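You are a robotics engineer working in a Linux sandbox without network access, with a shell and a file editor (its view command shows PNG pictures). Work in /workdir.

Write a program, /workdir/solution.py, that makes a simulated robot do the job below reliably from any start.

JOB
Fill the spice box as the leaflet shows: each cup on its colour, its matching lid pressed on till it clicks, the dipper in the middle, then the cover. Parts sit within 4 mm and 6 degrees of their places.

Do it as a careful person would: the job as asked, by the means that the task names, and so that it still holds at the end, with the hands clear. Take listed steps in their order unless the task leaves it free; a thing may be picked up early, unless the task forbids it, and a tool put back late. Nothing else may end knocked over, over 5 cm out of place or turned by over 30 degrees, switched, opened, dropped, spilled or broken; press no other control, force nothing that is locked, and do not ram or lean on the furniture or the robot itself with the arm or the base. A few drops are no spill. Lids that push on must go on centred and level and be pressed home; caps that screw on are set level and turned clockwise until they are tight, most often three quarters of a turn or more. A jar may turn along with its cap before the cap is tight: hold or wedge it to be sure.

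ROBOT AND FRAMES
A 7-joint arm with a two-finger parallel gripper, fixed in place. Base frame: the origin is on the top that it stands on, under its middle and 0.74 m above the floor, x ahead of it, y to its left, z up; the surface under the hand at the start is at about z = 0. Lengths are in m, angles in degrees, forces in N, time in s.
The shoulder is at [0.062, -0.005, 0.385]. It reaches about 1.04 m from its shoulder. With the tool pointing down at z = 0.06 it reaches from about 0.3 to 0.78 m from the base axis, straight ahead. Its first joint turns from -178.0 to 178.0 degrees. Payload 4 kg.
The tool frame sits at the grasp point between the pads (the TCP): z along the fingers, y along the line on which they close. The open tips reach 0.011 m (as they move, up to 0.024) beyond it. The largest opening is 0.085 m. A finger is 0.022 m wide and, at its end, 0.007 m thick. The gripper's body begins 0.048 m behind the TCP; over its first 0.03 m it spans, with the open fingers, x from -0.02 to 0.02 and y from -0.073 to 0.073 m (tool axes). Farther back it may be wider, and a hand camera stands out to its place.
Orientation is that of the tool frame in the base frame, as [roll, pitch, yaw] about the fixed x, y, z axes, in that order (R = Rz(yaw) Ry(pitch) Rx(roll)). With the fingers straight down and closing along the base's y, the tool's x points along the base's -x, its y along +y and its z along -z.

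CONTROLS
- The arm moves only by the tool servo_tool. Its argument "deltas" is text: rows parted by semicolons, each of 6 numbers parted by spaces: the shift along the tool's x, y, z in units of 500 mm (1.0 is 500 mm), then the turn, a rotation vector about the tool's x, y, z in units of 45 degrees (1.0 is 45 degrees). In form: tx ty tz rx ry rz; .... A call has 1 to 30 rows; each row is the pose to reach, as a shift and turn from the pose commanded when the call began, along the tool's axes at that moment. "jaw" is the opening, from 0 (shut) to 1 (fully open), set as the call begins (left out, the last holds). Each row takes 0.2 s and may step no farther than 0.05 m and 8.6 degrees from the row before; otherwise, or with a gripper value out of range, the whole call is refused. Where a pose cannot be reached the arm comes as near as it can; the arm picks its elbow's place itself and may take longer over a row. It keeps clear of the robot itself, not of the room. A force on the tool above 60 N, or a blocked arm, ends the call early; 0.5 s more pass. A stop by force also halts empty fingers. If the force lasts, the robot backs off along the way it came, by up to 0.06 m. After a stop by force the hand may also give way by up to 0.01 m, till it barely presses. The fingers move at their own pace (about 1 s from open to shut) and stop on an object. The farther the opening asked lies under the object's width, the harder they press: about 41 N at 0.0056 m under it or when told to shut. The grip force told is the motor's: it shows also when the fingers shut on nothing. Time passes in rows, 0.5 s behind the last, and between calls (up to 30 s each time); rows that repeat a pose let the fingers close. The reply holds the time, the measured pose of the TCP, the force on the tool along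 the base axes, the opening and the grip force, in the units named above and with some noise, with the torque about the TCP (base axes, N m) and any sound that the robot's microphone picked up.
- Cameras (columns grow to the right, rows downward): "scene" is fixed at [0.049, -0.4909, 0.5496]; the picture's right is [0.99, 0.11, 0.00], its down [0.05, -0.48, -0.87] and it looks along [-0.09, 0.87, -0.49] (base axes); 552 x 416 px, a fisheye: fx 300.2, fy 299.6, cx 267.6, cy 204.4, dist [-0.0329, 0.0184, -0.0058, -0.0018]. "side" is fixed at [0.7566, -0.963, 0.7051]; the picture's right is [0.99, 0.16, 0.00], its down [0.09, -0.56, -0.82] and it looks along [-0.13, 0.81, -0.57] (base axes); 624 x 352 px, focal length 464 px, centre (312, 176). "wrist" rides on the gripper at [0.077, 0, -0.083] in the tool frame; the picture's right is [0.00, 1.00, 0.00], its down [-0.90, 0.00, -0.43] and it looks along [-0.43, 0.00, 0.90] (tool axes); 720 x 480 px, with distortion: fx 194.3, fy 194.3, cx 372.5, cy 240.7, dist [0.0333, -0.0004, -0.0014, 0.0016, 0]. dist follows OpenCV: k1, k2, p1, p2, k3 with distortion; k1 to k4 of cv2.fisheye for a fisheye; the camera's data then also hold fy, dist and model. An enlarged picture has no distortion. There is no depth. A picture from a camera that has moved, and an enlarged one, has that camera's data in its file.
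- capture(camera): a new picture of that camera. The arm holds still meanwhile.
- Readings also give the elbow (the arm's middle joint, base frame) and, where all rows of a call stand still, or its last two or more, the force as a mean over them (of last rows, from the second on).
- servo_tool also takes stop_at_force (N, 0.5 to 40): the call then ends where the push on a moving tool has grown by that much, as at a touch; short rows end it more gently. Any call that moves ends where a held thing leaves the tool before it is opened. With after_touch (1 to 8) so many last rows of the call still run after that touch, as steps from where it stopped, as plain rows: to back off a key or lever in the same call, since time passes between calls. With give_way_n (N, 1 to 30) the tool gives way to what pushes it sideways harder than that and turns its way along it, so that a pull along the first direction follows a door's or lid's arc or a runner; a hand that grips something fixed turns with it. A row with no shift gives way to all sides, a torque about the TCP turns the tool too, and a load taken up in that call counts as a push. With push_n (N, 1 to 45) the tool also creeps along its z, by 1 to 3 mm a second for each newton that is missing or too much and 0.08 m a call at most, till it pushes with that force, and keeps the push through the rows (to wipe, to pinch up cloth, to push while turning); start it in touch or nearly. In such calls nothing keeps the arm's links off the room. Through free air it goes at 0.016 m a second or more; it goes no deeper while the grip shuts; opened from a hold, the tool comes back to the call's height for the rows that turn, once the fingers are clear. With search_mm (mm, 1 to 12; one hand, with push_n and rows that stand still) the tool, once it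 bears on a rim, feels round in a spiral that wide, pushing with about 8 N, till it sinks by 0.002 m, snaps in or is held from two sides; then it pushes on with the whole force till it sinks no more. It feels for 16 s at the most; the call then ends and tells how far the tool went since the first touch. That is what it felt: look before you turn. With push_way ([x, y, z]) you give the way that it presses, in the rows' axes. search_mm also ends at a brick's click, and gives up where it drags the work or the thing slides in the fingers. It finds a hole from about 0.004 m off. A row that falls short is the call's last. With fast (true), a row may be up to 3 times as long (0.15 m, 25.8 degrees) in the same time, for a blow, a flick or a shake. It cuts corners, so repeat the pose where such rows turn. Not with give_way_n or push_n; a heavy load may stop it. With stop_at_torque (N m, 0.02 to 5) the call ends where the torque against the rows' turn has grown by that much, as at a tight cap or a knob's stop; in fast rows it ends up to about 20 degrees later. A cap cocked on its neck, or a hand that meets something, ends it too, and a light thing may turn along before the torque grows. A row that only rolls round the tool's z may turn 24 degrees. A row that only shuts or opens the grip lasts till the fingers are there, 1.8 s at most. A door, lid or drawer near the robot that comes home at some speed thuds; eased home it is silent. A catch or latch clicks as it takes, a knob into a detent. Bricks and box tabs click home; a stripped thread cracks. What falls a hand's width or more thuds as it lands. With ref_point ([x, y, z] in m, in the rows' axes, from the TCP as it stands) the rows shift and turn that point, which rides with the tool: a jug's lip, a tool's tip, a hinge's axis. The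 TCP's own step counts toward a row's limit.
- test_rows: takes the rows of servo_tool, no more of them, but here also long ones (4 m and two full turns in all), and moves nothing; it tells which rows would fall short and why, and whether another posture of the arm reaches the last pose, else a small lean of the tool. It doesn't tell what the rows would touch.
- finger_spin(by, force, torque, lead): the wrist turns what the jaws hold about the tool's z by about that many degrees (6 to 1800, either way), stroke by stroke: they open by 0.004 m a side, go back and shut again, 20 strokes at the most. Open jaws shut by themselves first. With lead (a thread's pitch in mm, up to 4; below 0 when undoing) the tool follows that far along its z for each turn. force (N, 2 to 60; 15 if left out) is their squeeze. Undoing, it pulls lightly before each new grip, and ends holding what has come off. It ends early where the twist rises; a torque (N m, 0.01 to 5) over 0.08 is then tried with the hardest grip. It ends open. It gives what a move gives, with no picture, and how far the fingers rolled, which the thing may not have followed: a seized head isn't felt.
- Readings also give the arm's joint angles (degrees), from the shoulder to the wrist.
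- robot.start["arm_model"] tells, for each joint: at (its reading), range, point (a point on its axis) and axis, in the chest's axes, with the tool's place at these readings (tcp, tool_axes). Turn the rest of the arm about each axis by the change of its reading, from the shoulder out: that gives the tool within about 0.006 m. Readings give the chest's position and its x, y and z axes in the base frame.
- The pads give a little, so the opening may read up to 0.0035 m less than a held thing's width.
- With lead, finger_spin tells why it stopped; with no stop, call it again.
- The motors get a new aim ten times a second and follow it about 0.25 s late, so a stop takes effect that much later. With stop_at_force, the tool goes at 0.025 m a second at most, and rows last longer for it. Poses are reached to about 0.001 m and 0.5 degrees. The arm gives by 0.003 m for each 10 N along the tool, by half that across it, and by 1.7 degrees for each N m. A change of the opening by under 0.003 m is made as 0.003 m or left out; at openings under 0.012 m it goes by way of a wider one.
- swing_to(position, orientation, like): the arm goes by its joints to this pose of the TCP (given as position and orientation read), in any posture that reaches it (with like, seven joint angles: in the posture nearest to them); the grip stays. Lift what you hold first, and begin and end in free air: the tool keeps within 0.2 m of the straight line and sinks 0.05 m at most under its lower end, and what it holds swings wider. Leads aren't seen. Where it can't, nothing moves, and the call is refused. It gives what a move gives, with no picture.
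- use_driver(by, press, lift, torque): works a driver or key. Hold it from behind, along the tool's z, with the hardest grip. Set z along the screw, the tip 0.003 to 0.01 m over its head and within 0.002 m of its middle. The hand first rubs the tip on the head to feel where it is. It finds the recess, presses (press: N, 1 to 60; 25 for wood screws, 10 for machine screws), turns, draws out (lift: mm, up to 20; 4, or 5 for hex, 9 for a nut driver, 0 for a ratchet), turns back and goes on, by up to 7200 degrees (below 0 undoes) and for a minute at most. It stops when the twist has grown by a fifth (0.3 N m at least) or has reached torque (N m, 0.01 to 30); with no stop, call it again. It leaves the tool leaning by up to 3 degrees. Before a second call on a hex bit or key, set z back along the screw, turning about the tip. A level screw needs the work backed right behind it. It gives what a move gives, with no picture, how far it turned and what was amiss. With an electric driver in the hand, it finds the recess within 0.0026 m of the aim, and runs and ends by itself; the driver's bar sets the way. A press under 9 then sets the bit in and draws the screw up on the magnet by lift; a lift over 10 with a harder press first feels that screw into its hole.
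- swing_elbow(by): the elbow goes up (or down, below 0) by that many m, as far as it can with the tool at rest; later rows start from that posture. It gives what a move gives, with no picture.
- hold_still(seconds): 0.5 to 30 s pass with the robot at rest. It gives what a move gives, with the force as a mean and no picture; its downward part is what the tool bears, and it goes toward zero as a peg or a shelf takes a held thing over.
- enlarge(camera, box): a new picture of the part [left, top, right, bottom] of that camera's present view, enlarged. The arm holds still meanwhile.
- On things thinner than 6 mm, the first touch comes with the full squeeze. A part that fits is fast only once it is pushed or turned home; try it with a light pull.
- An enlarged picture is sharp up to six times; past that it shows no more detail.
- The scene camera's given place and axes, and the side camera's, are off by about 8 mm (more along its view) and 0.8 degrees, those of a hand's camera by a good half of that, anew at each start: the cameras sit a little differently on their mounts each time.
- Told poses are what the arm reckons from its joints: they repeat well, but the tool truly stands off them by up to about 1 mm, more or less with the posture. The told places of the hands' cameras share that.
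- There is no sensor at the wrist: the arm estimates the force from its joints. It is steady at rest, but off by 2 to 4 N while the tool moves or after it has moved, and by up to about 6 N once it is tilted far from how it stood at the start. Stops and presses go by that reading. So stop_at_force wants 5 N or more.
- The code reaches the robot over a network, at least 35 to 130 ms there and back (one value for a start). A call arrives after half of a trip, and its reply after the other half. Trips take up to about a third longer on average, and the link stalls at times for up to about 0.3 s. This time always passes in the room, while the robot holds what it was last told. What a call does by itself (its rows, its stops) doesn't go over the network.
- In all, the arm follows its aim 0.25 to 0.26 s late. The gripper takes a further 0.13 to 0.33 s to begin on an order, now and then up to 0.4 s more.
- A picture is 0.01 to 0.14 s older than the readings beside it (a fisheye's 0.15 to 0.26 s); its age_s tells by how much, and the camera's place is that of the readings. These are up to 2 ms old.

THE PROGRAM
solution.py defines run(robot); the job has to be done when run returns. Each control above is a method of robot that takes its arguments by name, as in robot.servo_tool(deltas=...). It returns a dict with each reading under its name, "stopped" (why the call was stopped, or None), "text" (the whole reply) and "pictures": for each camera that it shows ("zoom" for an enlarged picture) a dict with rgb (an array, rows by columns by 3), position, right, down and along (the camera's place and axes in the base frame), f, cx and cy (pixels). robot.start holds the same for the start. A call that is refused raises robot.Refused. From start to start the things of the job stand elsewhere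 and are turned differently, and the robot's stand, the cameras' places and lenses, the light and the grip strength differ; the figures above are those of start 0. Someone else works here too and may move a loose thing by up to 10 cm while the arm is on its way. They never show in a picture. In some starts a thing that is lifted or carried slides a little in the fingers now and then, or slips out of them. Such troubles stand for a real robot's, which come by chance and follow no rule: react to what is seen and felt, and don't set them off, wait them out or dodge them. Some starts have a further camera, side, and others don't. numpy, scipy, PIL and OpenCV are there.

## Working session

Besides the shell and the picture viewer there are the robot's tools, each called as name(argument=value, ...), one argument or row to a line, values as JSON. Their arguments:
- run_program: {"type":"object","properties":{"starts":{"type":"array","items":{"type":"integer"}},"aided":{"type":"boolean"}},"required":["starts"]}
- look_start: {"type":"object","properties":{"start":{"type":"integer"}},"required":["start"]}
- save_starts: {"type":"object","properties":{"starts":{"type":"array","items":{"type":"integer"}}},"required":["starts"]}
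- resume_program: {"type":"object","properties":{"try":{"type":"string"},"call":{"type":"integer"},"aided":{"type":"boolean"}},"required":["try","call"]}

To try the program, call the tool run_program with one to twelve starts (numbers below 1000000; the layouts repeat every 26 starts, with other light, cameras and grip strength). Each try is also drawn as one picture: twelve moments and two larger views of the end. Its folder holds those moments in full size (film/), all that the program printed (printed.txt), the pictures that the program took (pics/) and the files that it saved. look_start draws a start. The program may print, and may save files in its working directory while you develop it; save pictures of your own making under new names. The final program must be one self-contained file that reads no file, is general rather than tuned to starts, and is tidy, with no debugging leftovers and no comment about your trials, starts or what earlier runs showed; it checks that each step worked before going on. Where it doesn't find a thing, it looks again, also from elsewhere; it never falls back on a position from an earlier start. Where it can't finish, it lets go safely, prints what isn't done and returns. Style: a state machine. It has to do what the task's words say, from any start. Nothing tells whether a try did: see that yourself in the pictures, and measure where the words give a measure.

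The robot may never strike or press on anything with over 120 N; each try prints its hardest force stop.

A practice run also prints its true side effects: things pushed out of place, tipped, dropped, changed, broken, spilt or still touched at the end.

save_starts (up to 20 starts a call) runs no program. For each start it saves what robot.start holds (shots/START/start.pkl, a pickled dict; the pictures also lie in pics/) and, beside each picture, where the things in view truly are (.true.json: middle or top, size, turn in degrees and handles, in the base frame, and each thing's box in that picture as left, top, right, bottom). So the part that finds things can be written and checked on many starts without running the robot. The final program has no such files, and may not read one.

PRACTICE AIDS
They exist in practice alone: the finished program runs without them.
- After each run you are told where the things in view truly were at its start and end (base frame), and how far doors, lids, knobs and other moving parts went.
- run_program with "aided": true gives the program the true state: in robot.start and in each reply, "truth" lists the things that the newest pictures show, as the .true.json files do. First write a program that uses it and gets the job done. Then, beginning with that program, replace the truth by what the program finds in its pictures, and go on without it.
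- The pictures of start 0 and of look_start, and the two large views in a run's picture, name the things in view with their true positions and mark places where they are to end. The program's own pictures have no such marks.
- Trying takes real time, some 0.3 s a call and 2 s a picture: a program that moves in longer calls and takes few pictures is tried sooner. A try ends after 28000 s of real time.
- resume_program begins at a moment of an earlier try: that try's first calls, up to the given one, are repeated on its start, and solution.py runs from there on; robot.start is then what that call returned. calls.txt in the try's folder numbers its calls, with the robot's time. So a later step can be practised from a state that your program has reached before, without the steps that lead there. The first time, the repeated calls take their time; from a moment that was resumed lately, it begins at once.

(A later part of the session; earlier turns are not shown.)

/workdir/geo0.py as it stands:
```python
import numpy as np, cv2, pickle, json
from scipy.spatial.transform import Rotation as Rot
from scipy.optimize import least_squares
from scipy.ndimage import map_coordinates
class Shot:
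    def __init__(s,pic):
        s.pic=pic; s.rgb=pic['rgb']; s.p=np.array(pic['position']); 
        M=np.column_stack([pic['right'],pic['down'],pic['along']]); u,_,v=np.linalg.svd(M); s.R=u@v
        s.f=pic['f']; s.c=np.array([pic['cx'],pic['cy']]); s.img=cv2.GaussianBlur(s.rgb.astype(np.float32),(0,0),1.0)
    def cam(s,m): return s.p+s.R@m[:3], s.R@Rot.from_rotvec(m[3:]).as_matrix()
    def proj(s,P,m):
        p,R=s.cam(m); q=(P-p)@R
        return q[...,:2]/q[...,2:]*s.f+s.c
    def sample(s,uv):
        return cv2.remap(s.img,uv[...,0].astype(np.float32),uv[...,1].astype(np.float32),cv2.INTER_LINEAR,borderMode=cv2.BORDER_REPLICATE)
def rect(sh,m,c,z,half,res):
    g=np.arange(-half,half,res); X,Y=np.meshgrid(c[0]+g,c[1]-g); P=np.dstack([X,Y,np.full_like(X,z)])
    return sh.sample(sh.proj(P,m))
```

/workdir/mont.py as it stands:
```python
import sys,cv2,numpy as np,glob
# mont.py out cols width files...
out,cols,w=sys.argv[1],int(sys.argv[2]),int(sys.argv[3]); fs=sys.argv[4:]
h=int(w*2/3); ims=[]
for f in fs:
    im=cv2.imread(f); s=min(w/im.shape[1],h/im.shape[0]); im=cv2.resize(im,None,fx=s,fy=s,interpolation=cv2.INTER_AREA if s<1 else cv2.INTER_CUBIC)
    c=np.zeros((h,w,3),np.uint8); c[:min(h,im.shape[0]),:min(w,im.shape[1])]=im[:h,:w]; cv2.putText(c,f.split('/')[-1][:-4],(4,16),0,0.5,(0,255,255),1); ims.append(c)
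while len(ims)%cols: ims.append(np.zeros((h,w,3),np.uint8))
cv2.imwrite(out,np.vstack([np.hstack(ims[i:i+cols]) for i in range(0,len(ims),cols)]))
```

View /workdir/v/a.png

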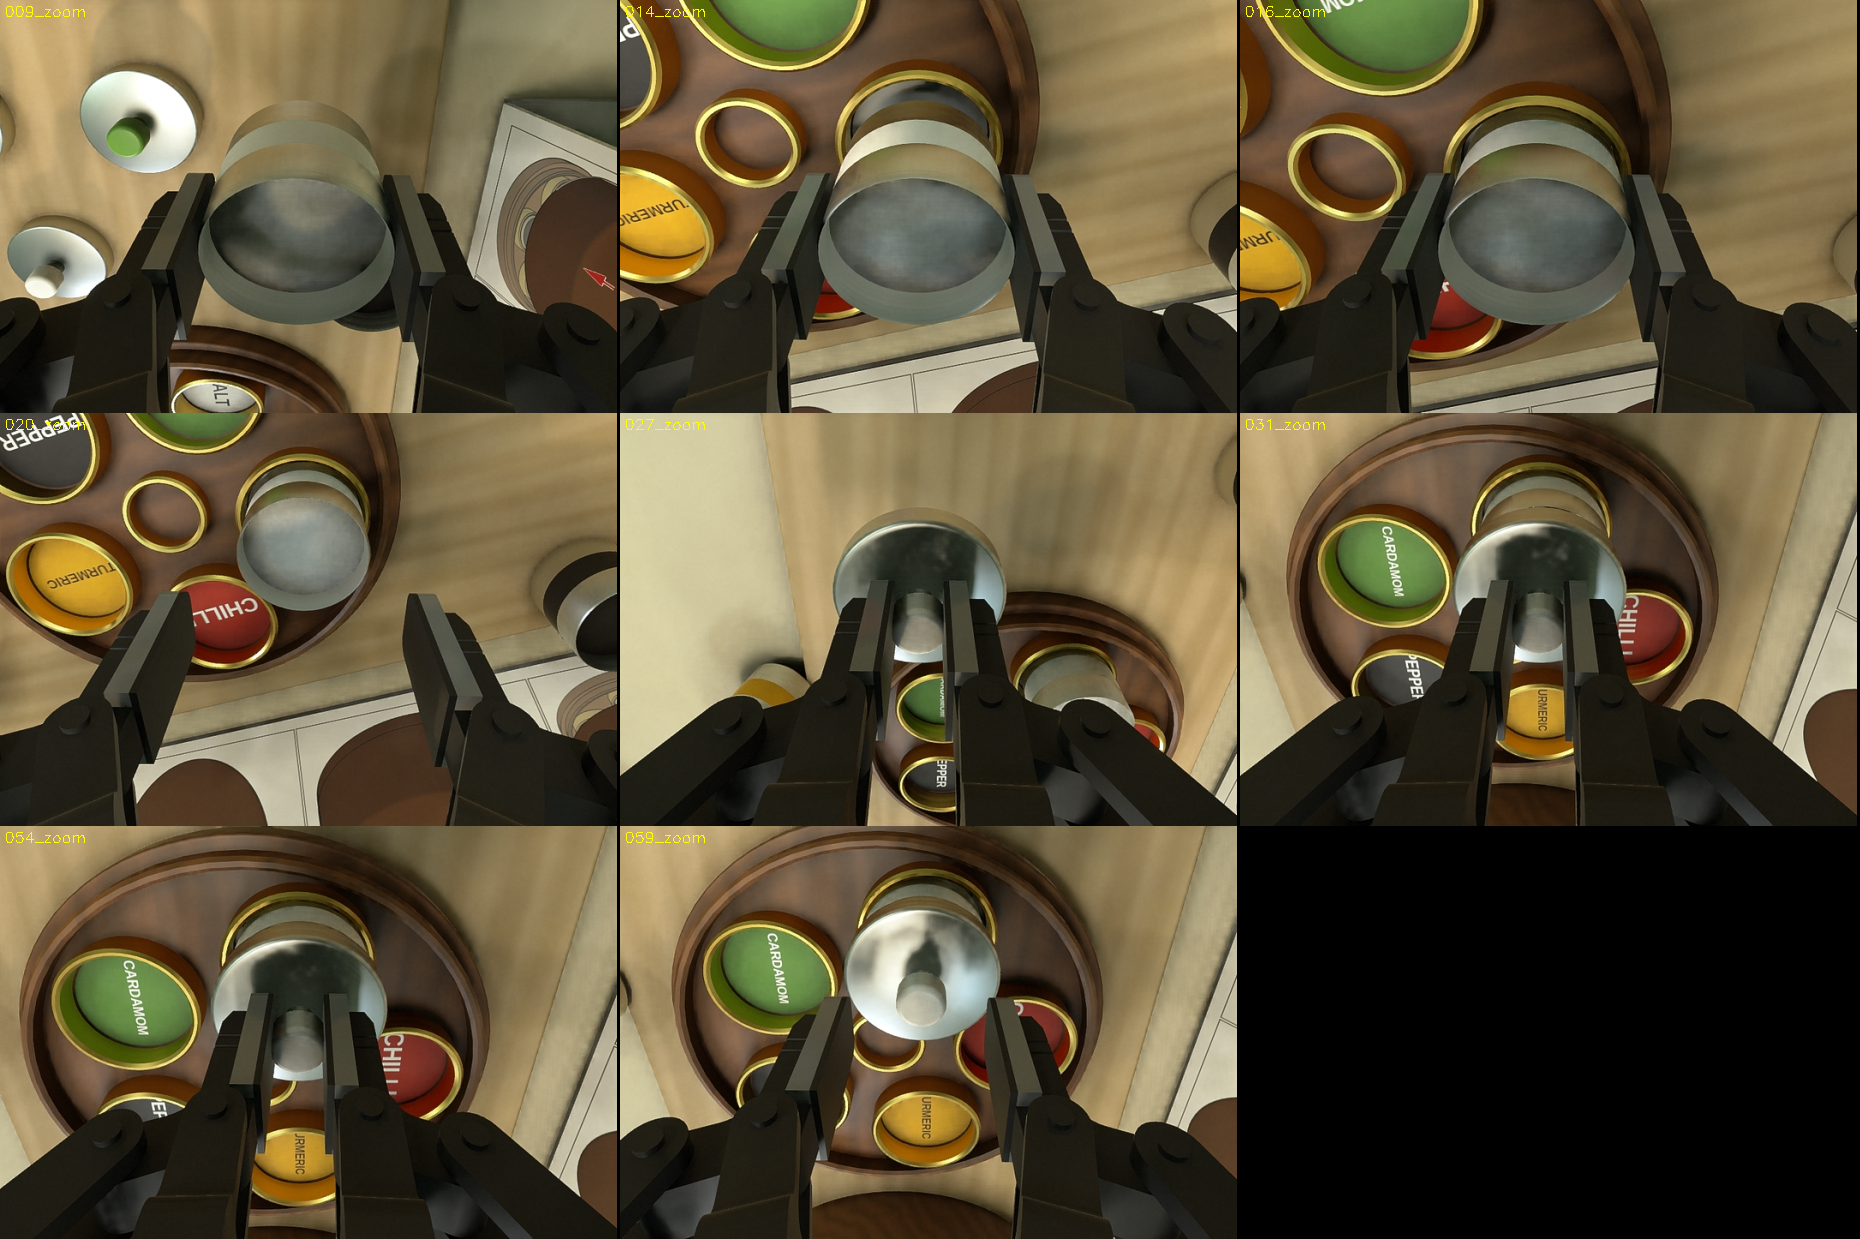

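```bash
cd /workdir; cat > m3.py <<'E'
from geo0 import *
import itertools
log=pickle.load(open('runs/007_start4/log.pkl','rb')); m=np.load('m4.npy')
def tip(w): return 0.011+np.sqrt(0.0572**2-(w/2-0.005)**2)-0.0432
def hand(w):
    h=w/2; t=tip(w); out=[]
    def prism(x,yz): return np.array([[sx*x,y,z] for sx in(-1,1) for y,z in yz])
    for s in(1,-1):
        for x,yz in [(0.011,[(h,t),(h+.007,t),(h+.007,t-.038),(h,t-.038)]),
                     (0.008,[(h+.007,t-.008),(h+.013,t-.018),(h+.016,t-.036),(h+.007,t-.038)]),
                     (0.0195,[(h+.002,t-.042),(h+.007,t-.036),(h+.016,t-.037),(h+.032,t-.052),(0.052+h*.5,-.062),(0.04,-.1),(0.006,-.07)])]:
            out.append(prism(x,[(s*y,z) for y,z in yz]))
    out.append(prism(0.03,[(-.035,-.06),(.035,-.06),(.035,-.07),(-.035,-.07)]))
    return out
ims=[]
import glob
for r in [log[1],log[3],log[4],log[7]]:
    s=Shot(r['pictures']['zoom']); p=np.array(r['position']); R=Rot.from_euler('xyz',r['orientation'],degrees=True).as_matrix()
    print('mount',R.T@(s.cam(m)[0]-p),R.T@(s.p-p),r['opening'])
    im=np.clip((s.rgb/255.)**0.5*255,0,255).astype(np.uint8)[...,::-1].copy()
    for b in hand(r['opening']):
        uv=s.proj(p+b@R.T,m); cv2.polylines(im,[cv2.convexHull((uv*16).astype(np.int32))],True,(0,0,255),1,cv2.LINE_AA,4)
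    ims.append(im)
cv2.imwrite('v/a.png',np.vstack([np.hstack(ims[:2]),np.hstack(ims[2:])]))
# plate: rectify side views at trial heights
ims=[]
for z in(0.09,0.1,0.11):
  row=[]
  for st in(0,1,18,25):
    d=pickle.load(open(f'shots/{st}/start.pkl','rb')); s=Shot(d['pictures']['side']); im=rect(s,np.zeros(6),[0,0],z,0.25,0.00125).astype(np.uint8)[...,::-1].copy()
    for k in range(0,400,40): cv2.line(im,(k,0),(k,399),(0,255,255) if k==200 else (90,90,90),1); cv2.line(im,(0,k),(399,k),(0,255,255) if k==200 else (90,90,90),1)
    row.append(im[:400,:400])
  ims.append(np.hstack(row))
cv2.imwrite('v/b.png',np.vstack(ims[::2]))
E
python3 m3.py
```

```text
Traceback (most recent call last):
  File "/workdir/m3.py", line 18, in <module>
    s=Shot(r['pictures']['zoom']); p=np.array(r['position']); R=Rot.from_euler('xyz',r['orientation'],degrees=True).as_matrix()
                                              ~^^^^^^^^^^^^
KeyError: 'position'
```

View /workdir/v/a.png

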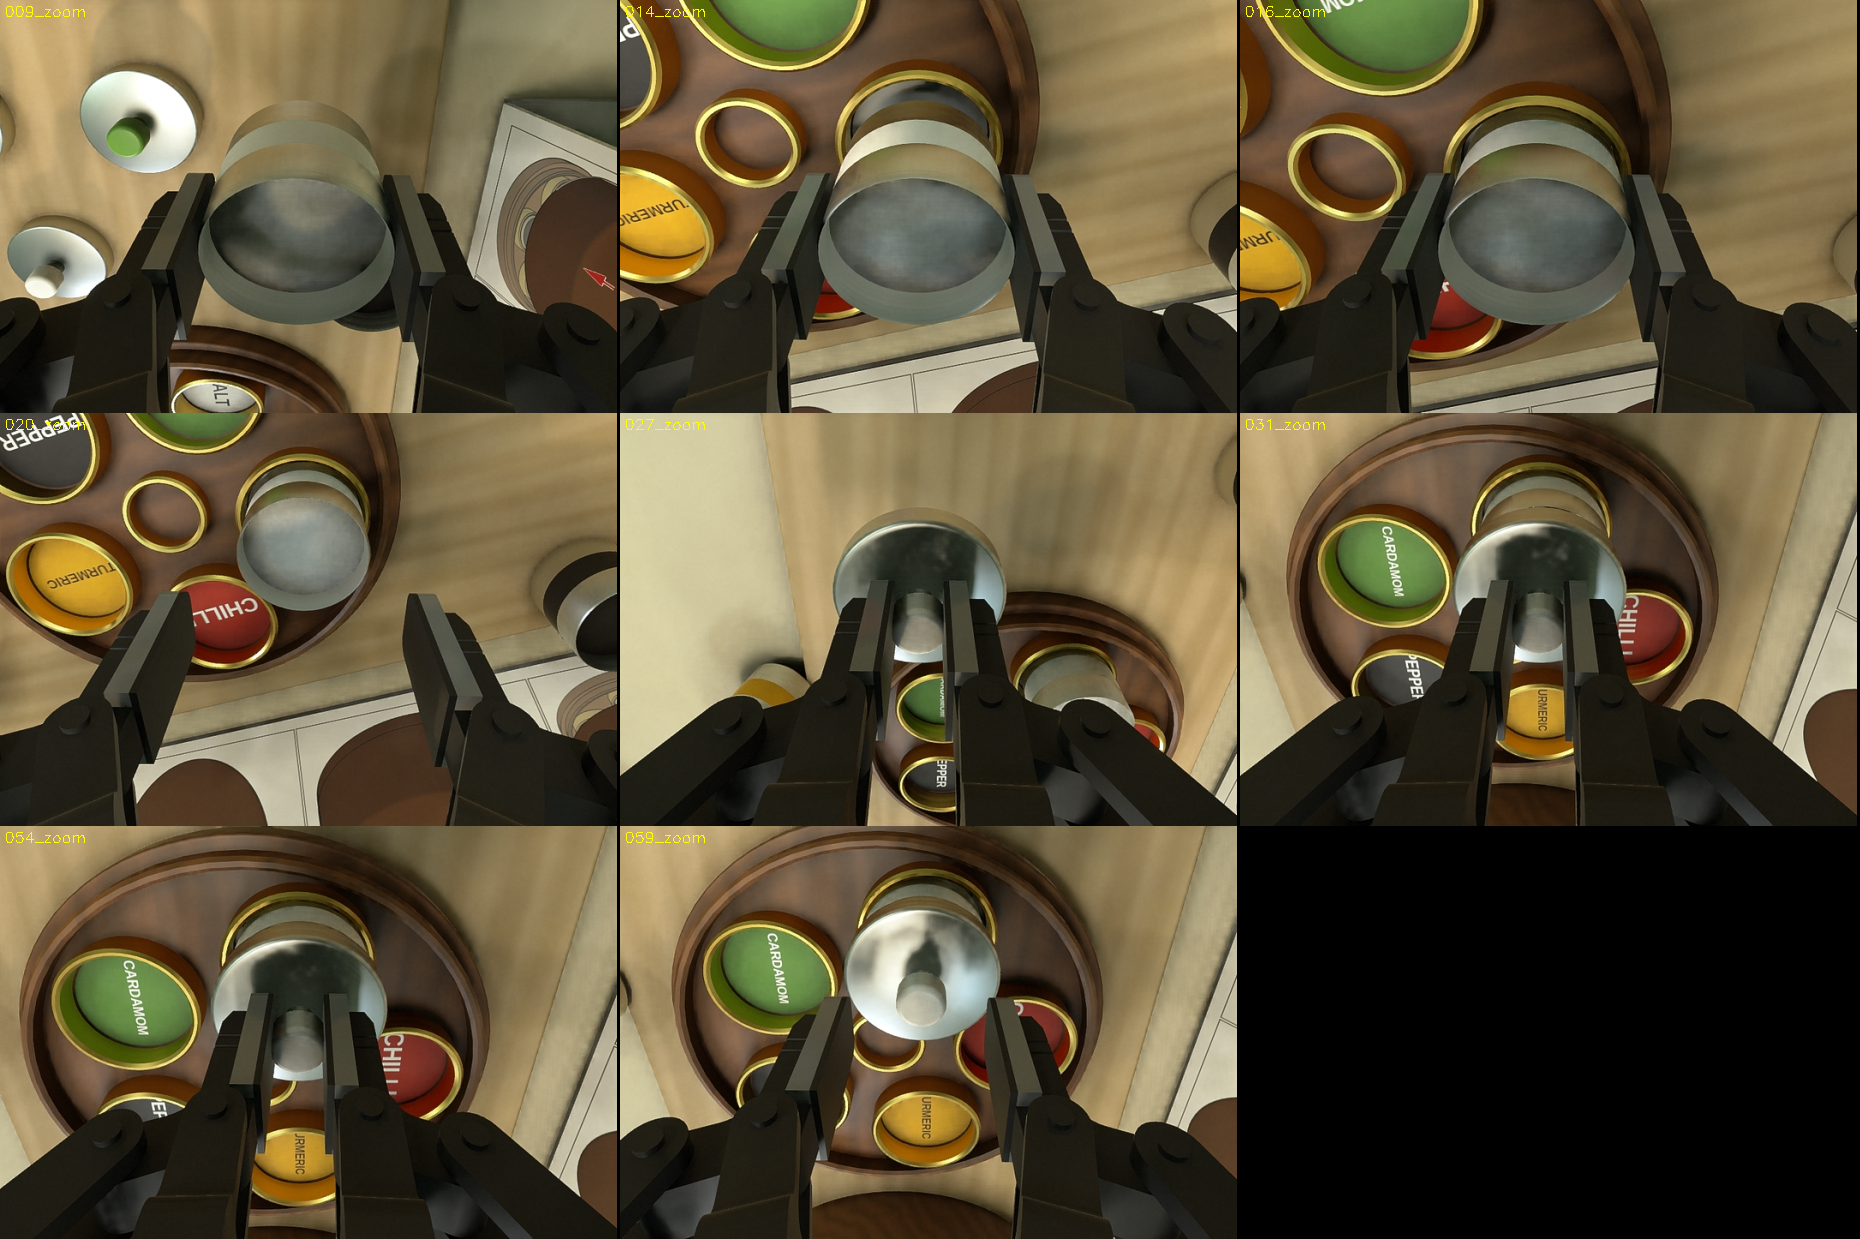

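View /workdir/v/b.png

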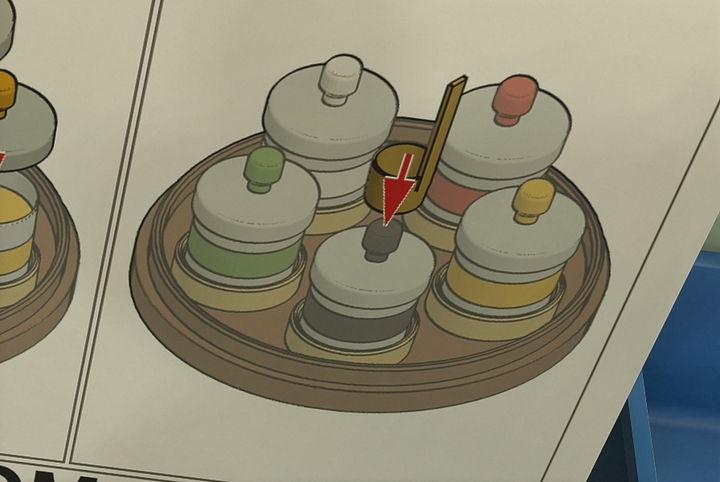

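```bash
cd /workdir; python3 - <<'E'
import pickle,numpy as np
from scipy.spatial.transform import Rotation as Rot
for st in (0,4,9,17):
    d=pickle.load(open(f'shots/{st}/start.pkl','rb')); w=d['pictures']['wrist']; R=Rot.from_euler('xyz',d['orientation'],degrees=True).as_matrix()
    print((R.T@(w['position']-d['position'])).round(4),(R.T@w['along']).round(4),(R.T@w['right']).round(4),w['f'],w['cx'],w['cy'],w['dist'])
s=open('m3.py').read()
s=s.replace("for r in [log[1],log[3],log[4],log[7]]:","for r,w in [(log[1],.05),(log[3],.062),(log[4],.016),(log[7],.04)]:\n    r['opening']=w")
s=s.replace("p=np.array(r['position']); R=Rot.from_euler('xyz',r['orientation'],degrees=True).as_matrix()","R=s.R@np.array([[0,1,0],[-.9031,0,-.4295],[-.4295,0,.9031]]); p=s.p-R@[0.0757,0,-0.0836]")
open('m3.py','w').write(s)
E
python3 m3.py && python3 mont.py v/c.png 1 1200 v/a.png
```

```text
[ 0.0757  0.0001 -0.0836] [-4.296e-01  7.000e-04  9.031e-01] [ 4.e-04  1.e+00 -5.e-04] 194.3 372.5 240.7 [ 0.0333 -0.0004 -0.0014  0.0016  0.    ]
[ 0.0778 -0.0002 -0.0835] [-0.4312  0.0013  0.9022] [ 8.e-04  1.e+00 -1.e-03] 194.3 372.5 240.7 [ 0.0333 -0.0004 -0.0014  0.0016  0.    ]
[ 0.0762  0.0009 -0.0833] [-4.309e-01  2.000e-04  9.024e-01] [1.5e-03 1.0e+00 5.0e-04] 194.3 372.5 240.7 [ 0.0333 -0.0004 -0.0014  0.0016  0.    ]
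[ 0.076   0.0006 -0.0835] [-0.4311  0.0025  0.9023] [ 0.0023  1.     -0.0015] 194.3 372.5 240.7 [ 0.0333 -0.0004 -0.0014  0.0016  0.    ]
mount [ 0.07570357  0.00357444 -0.07562754] [ 7.57045314e-02 -8.00305103e-18 -8.36050043e-02] 0.05
mount [ 0.07570357  0.00357444 -0.07562754] [ 7.57045314e-02  1.36627254e-17 -8.36050043e-02] 0.062
mount [ 0.07570357  0.00357444 -0.07562754] [ 7.57045314e-02  3.63228067e-18 -8.36050043e-02] 0.016
mount [ 0.07570357  0.00357444 -0.07562754] [ 7.57045314e-02  9.86105692e-18 -8.36050043e-02] 0.04
```

View /workdir/v/c.png

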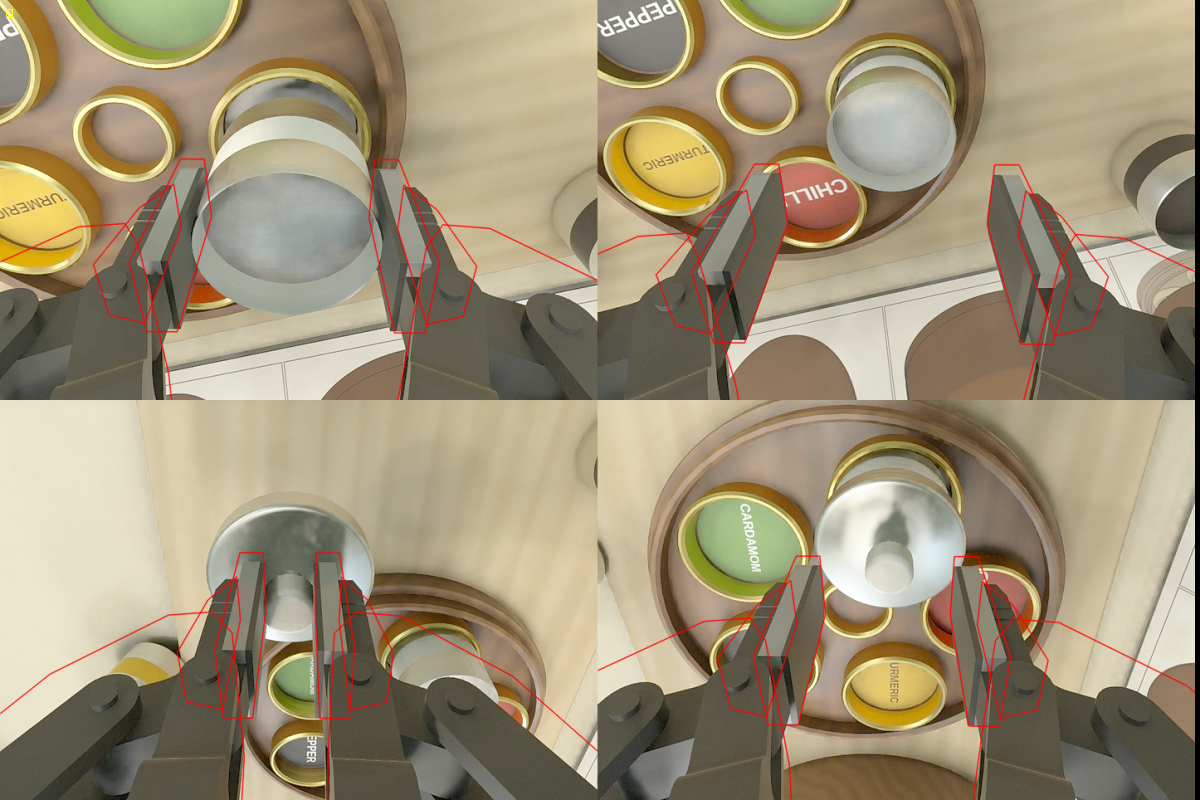

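View /workdir/v/b.png

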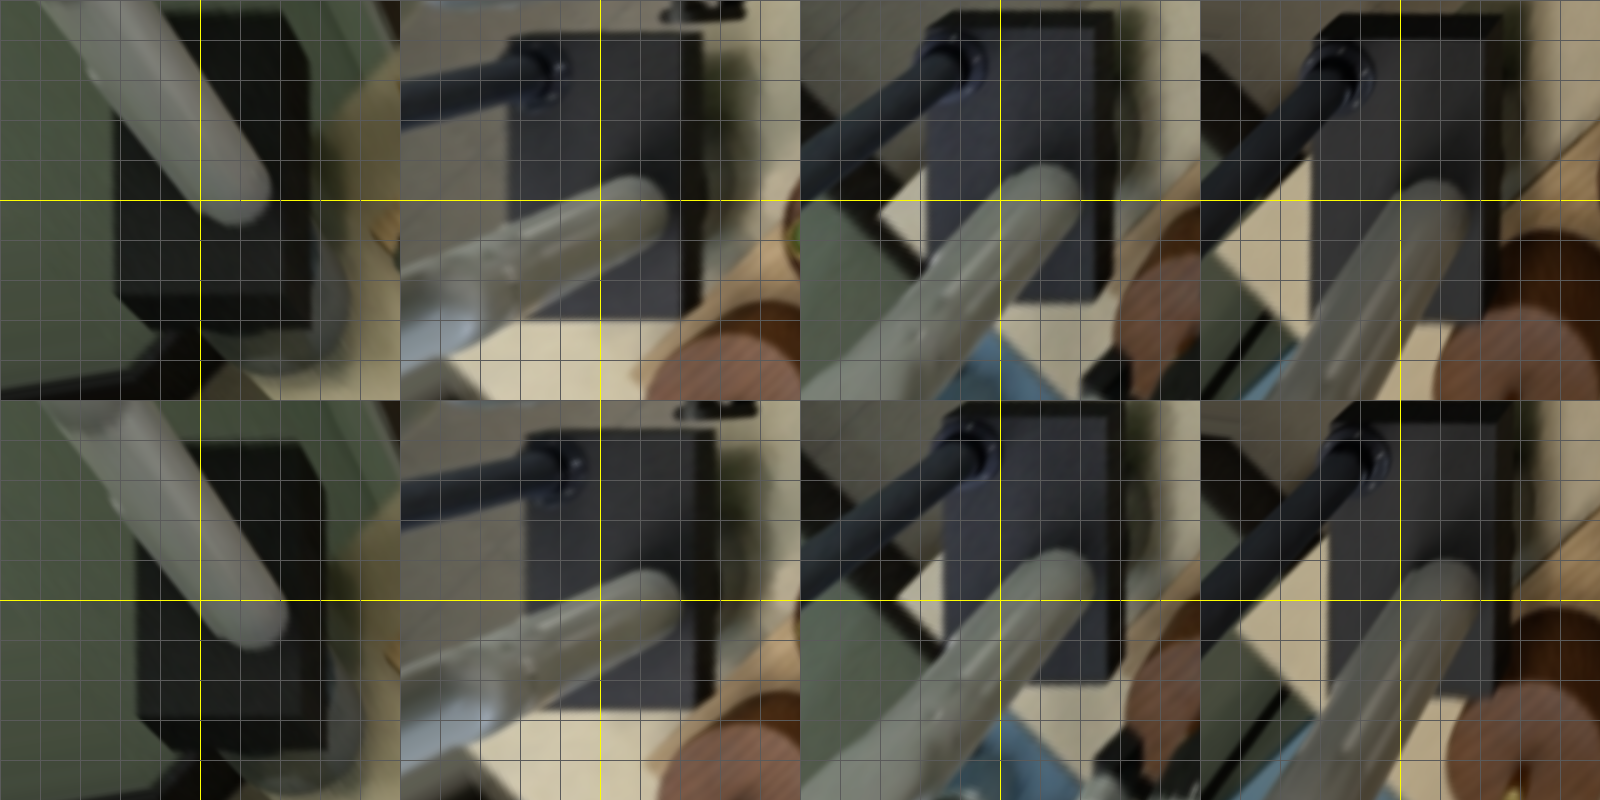

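```bash
cd /workdir; mkdir -p src data; cat > src/a_base.py <<'E'
"""Fill the spice box: five cups, five lids, the dipper and the cover, in that order.

All that is known of the room comes from the hand camera. Each thing is found by fitting a model
of its edges to enlarged pictures, and is measured anew before it is gripped, while it is held and
after it is let go. A state machine (class Job) takes the steps one by one and checks each.

Lengths are in m and angles in degrees unless said otherwise. A pose is a 4 x 4 matrix. A thing's
own frame has its origin in the middle of its foot and its z along its axis.
"""
import itertools
from dataclasses import dataclass, field
from functools import cached_property

import cv2
import numpy as np
from scipy.ndimage import maximum_filter
from scipy.optimize import least_squares, linear_sum_assignment
from scipy.spatial.transform import Rotation

UP = np.array([0.0, 0.0, 1.0])


# ---------------------------------------------------------------------------------------------
# Poses
# ---------------------------------------------------------------------------------------------

def norm(v, keepdims=False):
    return np.sqrt(np.sum(np.square(v), axis=-1, keepdims=keepdims))


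def unit(v):
    return v / np.maximum(norm(v, keepdims=True), 1e-12)


def wrap(angle):
    return (angle + 180.0) % 360.0 - 180.0


def heading(angle):
    """The level unit vector(s) at this bearing."""
    angle = np.radians(angle)
    return np.stack([np.cos(angle), np.sin(angle), np.zeros_like(angle)], axis=-1)


def bearing(v):
    return np.degrees(np.arctan2(v[..., 1], v[..., 0]))


def angle_between(a, b):
    return np.degrees(np.arccos(np.clip(np.sum(unit(a) * unit(b), axis=-1), -1.0, 1.0)))


def frame(origin=(0.0, 0.0, 0.0), axes=np.eye(3)):
    """The pose(s) with this origin and these axes (as columns)."""
    origin = np.asarray(origin, float)
    pose = np.zeros(np.broadcast_shapes(origin.shape[:-1], axes.shape[:-2]) + (4, 4))
    pose[..., :3, :3], pose[..., :3, 3], pose[..., 3, 3] = axes, origin, 1.0
    return pose


def turn(vector):
    """The pose(s) turned by this rotation vector, in degrees."""
    vector = np.array(vector, float)
    axes = Rotation.from_rotvec(vector.reshape(-1, 3), degrees=True).as_matrix()
    return frame(axes=axes.reshape(vector.shape[:-1] + (3, 3)))


def spin(angle):
    return turn(np.multiply.outer(angle, UP))


def pitch(angle):
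    return turn(np.multiply.outer(angle, [0.0, 1.0, 0.0]))


def turn_of(pose):
    """The rotation vector of a pose, in degrees."""
    return Rotation.from_matrix(pose[..., :3, :3]).as_rotvec(degrees=True)


def origin(pose):
    return pose[..., :3, 3]


def axis(pose):
    return pose[..., :3, 2]


def tilt(pose):
    return angle_between(axis(pose), UP)


def inverse(pose):
    return np.linalg.inv(pose)


def shifted(pose, by):
    return frame(origin(pose) + by, pose[..., :3, :3])


def raised(pose, by):
    return shifted(pose, np.multiply.outer(by, UP))


def carry(pose, points):
    """Points given in the frame of the pose(s), in the frame that the pose is given in."""
    return points @ np.swapaxes(pose[..., :3, :3], -1, -2) + origin(pose)[..., None, :]


def swing(start, end):
    """The rotation vector that takes one direction to another by the shortest way."""
    return unit(np.cross(start, end)) * angle_between(start, end)[..., None]


def levelled(pose):
    """The pose set upright about its origin."""
    return frame(origin(pose), (turn(swing(axis(pose), UP)) @ pose)[..., :3, :3])


def grid(*ranges):
    return np.array(list(itertools.product(*ranges)), float)


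def around(reach, step):
    """Even steps from -reach to reach, zero among them."""
    count = int(round(reach / step))
    return np.arange(-count, count + 1) * step


E
cat > src/b_arm.py <<'E'
# ---------------------------------------------------------------------------------------------
# The arm and the hand
# ---------------------------------------------------------------------------------------------

SHOULDER = np.array([0.06, 0.0, 0.385])
UPPER_ARM, FOREARM, HAND_LENGTH = 0.421, 0.314, 0.31
WRIST_SPAN = (0.252, 0.724)       # from the shoulder to the wrist, a little inside the joints' ranges
MAX_TWIST, MAX_BEND = 160.0, 112.0
FULL_OPENING = 0.085
FINGERS_DOWN = turn([180.0, 0.0, 0.0])


def hand_pose(position, yaw, lean=0.0):
    """The tool with its camera toward yaw and its fingers leaning that way by lean."""
    return shifted(spin(yaw) @ FINGERS_DOWN @ pitch(lean), position)


def wrist_of(tool):
    return origin(tool) - HAND_LENGTH * axis(tool) - SHOULDER


def yaw_and_lean(tool):
    """Split the tool's attitude into a yaw and a lean (a rotation vector in the yawed frame)."""
    lean = swing(-UP, axis(tool))
    yaw = bearing((turn(-lean) @ tool)[..., :3, 0])
    return yaw, np.einsum('...ij,...j->...i', spin(-yaw)[..., :3, :3], lean)


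def twist_of(tool):
    """How far the camera's side of the hand is turned from facing away from the robot."""
    return wrap(yaw_and_lean(tool)[0] - bearing(wrist_of(tool)))


def arm_slack(tool):
    """By how much the arm reaches the pose(s), in m; 1 degree counts as 2 mm. Below 0 it doesn't."""
    wrist = wrist_of(tool)
    span = norm(wrist)
    at_wrist = np.arccos(np.clip((FOREARM ** 2 + span ** 2 - UPPER_ARM ** 2) / (2 * FOREARM * span), -1, 1))
    slope = np.arcsin(wrist[..., 2] / span) - at_wrist
    forearm = heading(bearing(wrist)) * np.cos(slope)[..., None] + np.multiply.outer(np.sin(slope), UP)
    return np.minimum.reduce([span - WRIST_SPAN[0], WRIST_SPAN[1] - span,
                              0.002 * (MAX_BEND - angle_between(forearm, axis(tool)))])


def fingertip(opening):
    """How far the tips reach beyond the TCP: they swing on links as the jaws close."""
    return np.sqrt(0.0572 ** 2 - (opening / 2 - 0.005) ** 2) - 0.0325


def hand_blocks(opening):
    """The fingers and the palm as convex blocks in the tool frame: (half width, outline in y, z)."""
    pad, tip = opening / 2, fingertip(opening)
    finger = [(0.011, [(pad, tip), (pad + 0.007, tip), (pad + 0.007, tip - 0.038), (pad, tip - 0.038)]),
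              (0.008, [(pad + 0.007, tip - 0.008), (pad + 0.012, tip - 0.018), (pad + 0.016, tip - 0.04),
                       (pad + 0.007, tip - 0.04)]),
              (0.0195, [(pad + 0.002, tip - 0.046), (pad + 0.016, tip - 0.043), (pad + 0.03, tip - 0.054),
                        (0.052 + pad / 2, -0.062), (0.04, -0.1), (0.006, -0.07)])]
    blocks = [(half, np.array(outline) * [side, 1]) for half, outline in finger for side in (-1, 1)]
    return blocks + [(0.03, np.array([(-0.035, -0.06), (0.035, -0.06), (0.035, -0.07), (-0.035, -0.07)]))]


def hand_points(opening):
    """Points on the skin of the hand, its cameras and the wrist, in the tool frame."""
    points = []
    for half, outline in hand_blocks(opening):
        for a, b in zip(outline, np.roll(outline, -1, axis=0)):
            edge = np.linspace(a, b, 1 + int(norm(b - a) / 0.012), endpoint=False)
            points += [(x, y, z) for y, z in edge for x in (-half, 0.0, half)]
    points += list(grid([0.055, 0.08, 0.105], [-0.03, 0.0, 0.03], [-0.07, -0.12]))
    points += list(grid([0.085], [-0.05, 0.0, 0.05], [-0.15, -0.2]))
    points += [0.048 * heading(a) - z * UP for a in range(0, 360, 45) for z in (0.1, 0.16, 0.23, 0.31)]
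    return np.array(points)


class Trouble(Exception):
    """A step did not work."""


class Arm:
    """Moves the tool through poses in the base frame and keeps the latest readings."""

    STEP, TURN, ROWS = 0.045, 8.0, 20

    def __init__(self, robot):
        self.robot, self.reply, self.heard = robot, robot.start, ''
        self.aim = self.pose

    @property
    def pose(self):
        axes = Rotation.from_euler('xyz', self.reply['orientation'], degrees=True).as_matrix()
        return frame(self.reply['position'], axes)

    @property
    def opening(self):
        return self.reply['opening']

    @property
    def twist(self):
        """The twist of the hand; near half a turn, the wrist joints tell which way round it got there."""
        twist, joints = twist_of(self.aim), self.reply['joint angles']
        if abs(twist) > 135 and twist * (joints[6] + joints[4] * np.cos(np.radians(joints[5]))) < 0:
            twist -= np.sign(twist) * 360
        return twist

    def _send(self, poses, **options):
        steps = inverse(self.aim) @ np.array(poses)
        rows = np.hstack([origin(steps) / 0.5, turn_of(steps) / 45.0])
        deltas = '; '.join(' '.join(f'{value:.6f}' for value in row) for row in rows)
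        self.reply = self.robot.servo_tool(deltas=deltas, **options)
        self.heard += ' '.join(line for line in self.reply['text'].splitlines() if line.startswith('heard'))
        self.aim = self.pose if self.reply['stopped'] else poses[-1]
        return not self.reply['stopped']

    def follow(self, path, step=STEP, opening=None, **options):
        """Go through these poses on straight lines, a step a row. False if the move was stopped."""
        poses, last = [], self.aim
        for goal in path:
            way = inverse(last) @ goal
            count = int(max(norm(origin(way)) / step, norm(turn_of(way)) / self.TURN)) + 1
            poses += [last @ shifted(turn(part * turn_of(way)), part * origin(way))
                      for part in np.arange(1, count + 1) / count]
            last = goal
        poses.append(last)
        if opening is not None:
            options['jaw'] = float(min(opening / FULL_OPENING, 1.0))
        calls = np.array_split(np.array(poses), (len(poses) - 1) // self.ROWS + 1)
        return all(self._send(rows, **options) for rows in calls)

    def go(self, *path, step=STEP, opening=None):
        """Move through free air."""
        if not self.follow(path, step, opening):
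            raise Trouble(f'the arm was stopped on its way ({self.reply["stopped"]})')
        miss = inverse(self.aim) @ self.pose
        if norm(origin(miss)) > 0.004 or norm(turn_of(miss)) > 2.0:
            self.aim = self.pose
            raise Trouble('the arm fell short of its goal')
        self.aim = self.aim @ shifted(turn(turn_of(miss) / 3), origin(miss) / 3)

    def feel(self, goal, force, step=0.002):
        """Move slowly toward the goal. True if the push grew by that force on the way."""
        return not self.follow([goal], step, stop_at_force=force)

    def jaws(self, opening):
        """Drive the fingers to this opening and wait till they rest."""
        self._send([self.aim], jaw=float(np.clip(opening / FULL_OPENING, 0.0, 1.0)))


E
cat > src/c_eye.py <<'E'
# ---------------------------------------------------------------------------------------------
# The hand camera
# ---------------------------------------------------------------------------------------------

def camera_pose(picture):
    axes = np.column_stack([picture['right'], picture['down'], picture['along']])
    return frame(picture['position'], Rotation.from_matrix(axes).as_matrix())


def sample(image, pixels):
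    """The image's values at these pixels (an array of any shape, by 2); 0 outside it."""
    flat = np.ascontiguousarray(pixels, np.float32).reshape(-1, 2)
    padded = np.vstack([flat, np.zeros((-len(flat) % 1024, 2), np.float32)]).reshape(-1, 1024, 2)
    values = cv2.remap(image, padded, None, cv2.INTER_LINEAR, borderMode=cv2.BORDER_CONSTANT)
    return values.reshape((-1,) + image.shape[2:])[:len(flat)].reshape(pixels.shape[:-1] + image.shape[2:])


class Shot:
    """An enlarged picture, which has no distortion, and where it was taken from."""

    def __init__(self, eye, picture, opening):
        self.eye, self.opening, self.rgb = eye, opening, picture['rgb']
        self.told, self.f = camera_pose(picture), picture['f']
        self.centre = np.array([picture['cx'], picture['cy']])
        self._fields = {}

    @property
    def pose(self):
        return self.told @ self.eye.error

    @property
    def tool(self):
        return self.told @ inverse(self.eye.told_mount)

    def pixels(self, points, pose=None):
        pose = self.pose if pose is None else pose
        seen = (points - origin(pose)) @ pose[:3, :3]
        return seen[..., :2] / np.maximum(seen[..., 2:], 1e-3) * self.f + self.centre

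    def rays(self, pixels):
        flat = (np.asarray(pixels, float) - self.centre) / self.f
        return unit(np.concatenate([flat, np.ones_like(flat[..., :1])], axis=-1) @ self.pose[:3, :3].T)

    def scale(self, point):
        """Pixels a metre at this point."""
        return self.f / max((point - origin(self.pose)) @ axis(self.pose), 0.02)

    def shows(self, points):
        return sample(self.clear, self.pixels(points)) > 0.99

    @cached_property
    def clear(self):
        """1 where the picture is not covered by the hand."""
        mask = np.ones(self.rgb.shape[:2], np.uint8)
        for half, outline in hand_blocks(self.opening):
            corners = carry(self.tool, np.array([(x, y, z) for y, z in outline for x in (-half, half)]))
            cv2.fillConvexPoly(mask, cv2.convexHull(self.pixels(corners).astype(np.int32)), 0)
        margin = int(self.f * (0.008 if self.eye.calibrated else 0.06))
        mask = cv2.erode(mask, np.ones((2 * margin + 1,) * 2, np.uint8))
        mask[:3], mask[-3:], mask[:, :3], mask[:, -3:] = 0, 0, 0, 0
        return mask.astype(np.float32)

    @cached_property
    def smooth(self):
        """The picture with its grain smoothed and its shadows brightened."""
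        return cv2.GaussianBlur(np.sqrt(255.0 * (self.rgb.astype(np.float32) + 8.0)), (0, 0), 1.0)

    @cached_property
    def edges(self):
        """For each pixel, an edge's direction as a doubled angle (cos, sin), faded where it is faint."""
        dx, dy = (cv2.Sobel(self.smooth, cv2.CV_32F, *order, scale=1 / 8) for order in ((1, 0), (0, 1)))
        xx, yy, xy = (dx * dx).sum(-1), (dy * dy).sum(-1), (dx * dy).sum(-1)
        return np.dstack([xx - yy, 2 * xy]) * (self.clear / (xx + yy + self.faint ** 2))[..., None]

    @cached_property
    def faint(self):
        """The slope of colour, a pixel, from which on an edge counts."""
        slope = norm(np.diff(self.smooth[::4], axis=1))
        return float(1.2 + 2.0 * np.median(slope))

    def edge_field(self, blur):
        """The edges spread over about that many pixels."""
        level = int(round(np.log2(max(blur, 0.7)) * 2))
        if level not in self._fields:
            blur = 2 ** (level / 2)
            self._fields[level] = cv2.GaussianBlur(self.edges, (0, 0), blur) * float(np.hypot(1, blur / 1.6))
        return self._fields[level]


class Eye:
    """The hand camera; error is how it truly sits, from its told place."""

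    def __init__(self, arm):
        self.arm, self.lens = arm, arm.robot.start['pictures']['wrist']
        self.told_mount = inverse(arm.pose) @ camera_pose(self.lens)
        self.error, self.calibrated = frame(), False

    @property
    def mount(self):
        return self.told_mount @ self.error

    def enlarge(self, box):
        reply = self.arm.robot.enlarge(camera='wrist', box=[int(edge) for edge in box])
        return Shot(self, reply['pictures']['zoom'], self.arm.opening)

    def look(self, point, radius):
        """A picture that holds the ball of this radius round the point."""
        seen = carry(inverse(self.arm.pose @ self.mount), point + radius * np.vstack([np.eye(3), -np.eye(3)]))
        flat = seen[:, :2] / np.maximum(seen[:, 2:], 0.02)
        flat *= 1 + self.lens['dist'][0] * np.minimum(norm(flat, keepdims=True), 2.0) ** 2
        pixels = flat * self.lens['f'] + [self.lens['cx'], self.lens['cy']]
        size = np.array(self.lens['rgb'].shape[1::-1])
        half = np.minimum(max(0.55 * np.ptp(pixels, axis=0).max(), size[0] / 12) * np.array([1.0, 0.85]), size / 2)
        middle = np.clip((pixels.min(0) + pixels.max(0)) / 2, half, size - half)
        return self.enlarge([*(middle - half), *(middle + half)])


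E
cat > src/z_collect.py <<'E'
import pickle,time
def route(start, twist, goal, n=None):
    def coords(tool, tw):
        yaw, lean = yaw_and_lean(tool); v = origin(tool)-SHOULDER
        az = bearing(v)
        return np.r_[az, norm(v[:2]), tool[2,3], tw+wrap(bearing(wrist_of(tool))-az), lean]
    a, b = coords(start, twist), coords(goal, twist_of(goal))
    n = int(max(abs(b[0]-a[0])*np.pi/180*max(a[1],b[1])/0.04, abs(b[0]-a[0]+b[3]-a[3])/7, norm(b[4:]-a[4:])/7))+1
    c = np.linspace(a,b,n+1)[1:]
    p = heading(c[:,0])*c[:,1:2]+[0.06,0,0]+np.outer(c[:,2],UP)
    return shifted(spin(c[:,0]+c[:,3])@turn(c[:,4:])@FINGERS_DOWN,p)
def run(robot):
    arm=Arm(robot); eye=Eye(arm); log=[]; t0=time.time()
    az=bearing(origin(arm.pose)-SHOULDER)
    arm.go(frame(heading(az)*0.38+[0.06,0,0.35],arm.pose[:3,:3]))
    views=[(a,0.36,10) for a in(-70,-35,0,35,70)]+[(a,0.43,35) for a in(55,18,-18,-55)]
    if az>0: views=[(-a,r,l) for a,r,l in views]
    for a,r,l in views:
        goal=hand_pose(heading(a)*r+[0.06,0,0.35],a,l)
        arm.go(*route(arm.aim,arm.twist,goal))
        print(a,arm.reply['joint angles'],arm.reply['elbow'],round(time.time()-t0,1))
        for box in([50,20,380,320],[365,20,695,320]):
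            z=robot.enlarge(camera='wrist',box=box); log.append(dict(pic=z['pictures']['zoom'],opening=arm.opening,truth=z.get('truth')))
    start={k:v for k,v in robot.start.items()}
    pickle.dump(dict(start=start,log=log),open('survey.pkl','wb'))
E
cat src/a_base.py src/b_arm.py src/c_eye.py src/z_collect.py > solution.py
```

```text
(no output)
```

run_program(
  starts=[0,19],
  aided=true,
)

```text
start 0: the program ran to its end; ended at 25 s after 28 calls; force stops 0; side effects: none; picture: runs/008_start0/film.png
truly, at the start (base frame, m): spice box middle [0.532, -0.201, 0.024], turned -132.0 degrees; chilli cup middle [0.293, 0.233, 0.033], turned -61.0 degrees; turmeric cup middle [0.459, -0.032, 0.033], turned 135.0 degrees; pepper cup middle [0.533, 0.014, 0.033], turned -135.0 degrees; cardamom cup middle [0.425, 0.25, 0.021], turned -37.0 degrees; salt cup middle [0.462, 0.095, 0.033], turned 135.0 degrees; brass dipper middle [0.219, 0.209, 0.03], turned -30.0 degrees; spice box cover middle [0.844, -0.371, 0.062], turned 133.0 degrees; red knobbed lid middle [0.332, -0.035, 0.025], turned 135.0 degrees; yellow knobbed lid middle [0.33, 0.114, 0.025], turned -127.0 degrees; black knobbed lid middle [0.215, 0.03, 0.025], turned -71.0 degrees; green knobbed lid middle [0.373, 0.055, 0.025], turned -135.0 degrees; white knobbed lid middle [0.37, -0.107, 0.025], turned -151.0 degrees; spice box leaflet middle [0.692, 0.112, 0.133], turned -48.0 degrees; pale work board middle [0.547, -0.12, 0.006], turned -45.0 degrees
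truly, at the end (base frame, m): spice box middle [0.532, -0.201, 0.024], turned -132.0 degrees; chilli cup middle [0.293, 0.233, 0.033], turned -61.0 degrees; turmeric cup middle [0.459, -0.032, 0.033], turned 135.0 degrees; pepper cup middle [0.533, 0.014, 0.033], turned -135.0 degrees; cardamom cup middle [0.425, 0.25, 0.021], turned -37.0 degrees; salt cup middle [0.462, 0.095, 0.033], turned 135.0 degrees; brass dipper middle [0.219, 0.209, 0.03], turned -30.0 degrees; spice box cover middle [0.844, -0.371, 0.062], turned 133.0 degrees; red knobbed lid middle [0.332, -0.035, 0.025], turned 135.0 degrees; yellow knobbed lid middle [0.33, 0.114, 0.025], turned -127.0 degrees; black knobbed lid middle [0.215, 0.03, 0.025], turned -71.0 degrees; green knobbed lid middle [0.373, 0.055, 0.025], turned -135.0 degrees; white knobbed lid middle [0.37, -0.107, 0.025], turned -151.0 degrees
truly, parts that move: light switch rocker turns from -7 (shut) to 7 (open) degrees: 7 at the start, 7 to 7 on the way, 7 at the end; door lever turns from 0 (shut) to 40 (open) degrees: -0 at the start, -0 to -0 on the way, -0 at the end
-70 [-33.2, 3.8, 39.7, 115.3, -3.8, 51.9, 4.5] [0.0831, -0.0228, 0.8039] 18.7
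-35 [-14.3, 3.5, 22.2, 115.3, -1.9, 51.2, 2.4] [0.0859, -0.0131, 0.8049] 31.8
0 [4.3, 4.0, 4.6, 114.5, -0.3, 51.6, 0.4] [0.0901, -0.0029, 0.8049] 41.9
35 [22.7, 4.3, -12.9, 114.2, 1.3, 51.5, -1.2] [0.0898, 0.0061, 0.8048] 53.1
70 [42.0, 5.5, -30.2, 113.6, 4.1, 51.8, -3.7] [0.0919, 0.0199, 0.8041] 62.4
55 [32.7, 2.4, -22.5, 127.7, 3.2, 15.2, -2.7] [0.0758, 0.003, 0.8049] 71.5
18 [12.6, 1.7, -5.1, 128.4, -0.4, 14.9, 0.7] [0.0732, -0.0031, 0.805] 83.6
-18 [-6.5, 1.2, 12.3, 129.0, -2.6, 14.7, 3.1] [0.069, -0.0067, 0.8048] 94.7
-55 [-25.6, 0.8, 30.3, 129.0, -2.8, 15.6, 3.2] [0.0659, -0.01, 0.806] 107.1

start 19: the program ran to its end; ended at 22 s after 28 calls; force stops 0; side effects: none; picture: runs/008_start19/film.png
truly, at the start (base frame, m): spice box middle [0.302, 0.283, 0.024], turned -90.0 degrees; chilli cup middle [0.347, 0.64, 0.033], turned -169.0 degrees; turmeric cup middle [0.302, 0.453, 0.033], turned 90.0 degrees; pepper cup middle [0.394, 0.453, 0.033], turned 90.0 degrees; cardamom cup middle [0.436, 0.744, 0.033], turned -70.0 degrees; salt cup middle [0.394, 0.54, 0.033], turned 90.0 degrees; brass dipper middle [0.284, 0.632, 0.042], turned 30.0 degrees; spice box cover middle [0.302, 0.028, 0.062], turned 90.0 degrees; red knobbed lid middle [0.21, 0.54, 0.025], turned 90.0 degrees; yellow knobbed lid middle [0.288, 0.792, 0.013], turned -10.0 degrees; black knobbed lid middle [0.148, 0.642, 0.021], turned -66.0 degrees; green knobbed lid middle [0.302, 0.54, 0.025], turned 90.0 degrees; white knobbed lid middle [0.148, 0.34, 0.021], turned 169.0 degrees; pale work board middle [0.302, 0.328, 0.006], turned -90.0 degrees
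truly, at the end (base frame, m): spice box middle [0.302, 0.283, 0.024], turned -90.0 degrees; chilli cup middle [0.347, 0.64, 0.033], turned -169.0 degrees; turmeric cup middle [0.302, 0.453, 0.033], turned 90.0 degrees; pepper cup middle [0.394, 0.453, 0.033], turned 90.0 degrees; cardamom cup middle [0.436, 0.744, 0.033], turned -70.0 degrees; salt cup middle [0.394, 0.54, 0.033], turned 90.0 degrees; brass dipper middle [0.284, 0.632, 0.042], turned 30.0 degrees; spice box cover middle [0.302, 0.028, 0.062], turned 90.0 degrees; red knobbed lid middle [0.21, 0.54, 0.025], turned 90.0 degrees; yellow knobbed lid middle [0.288, 0.792, 0.013], turned -10.0 degrees; black knobbed lid middle [0.148, 0.642, 0.021], turned -66.0 degrees; green knobbed lid middle [0.302, 0.54, 0.025], turned 90.0 degrees; white knobbed lid middle [0.148, 0.34, 0.021], turned 169.0 degrees; pale work board middle [0.302, 0.328, 0.006], turned -90.0 degrees; spice box leaflet middle [0.58, 0.367, 0.133], turned -89.0 degrees
70 [66.5, 4.0, -3.4, 114.5, 0.1, 51.3, 0.1] [0.076, 0.024, 0.8048] 18.5
35 [46.0, 3.8, 12.3, 114.7, -1.5, 51.7, 2.0] [0.0843, 0.0171, 0.8049] 29.4
0 [25.6, 3.7, 27.6, 115.0, -2.5, 51.9, 3.3] [0.0901, 0.0079, 0.8052] 39.0
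-35 [12.7, 4.0, 51.6, 115.7, -4.6, 51.8, 6.0] [0.095, -0.0001, 0.8038] 48.2
-70 [-9.4, 4.9, 66.3, 116.2, -6.9, 51.7, 9.0] [0.1, -0.016, 0.804] 57.1
-55 [0.3, 0.6, 57.4, 129.6, -6.2, 15.3, 7.5] [0.07, -0.0079, 0.8061] 65.3
-18 [17.7, 0.8, 36.9, 129.2, -4.2, 15.2, 4.5] [0.0711, -0.0029, 0.8062] 75.2
18 [34.1, 1.0, 16.8, 128.9, -2.4, 15.1, 2.8] [0.071, 0.0, 0.8059] 87.4
55 [52.0, 1.7, -3.1, 128.1, 1.5, 15.5, -1.6] [0.072, 0.006, 0.8051] 97.3
```

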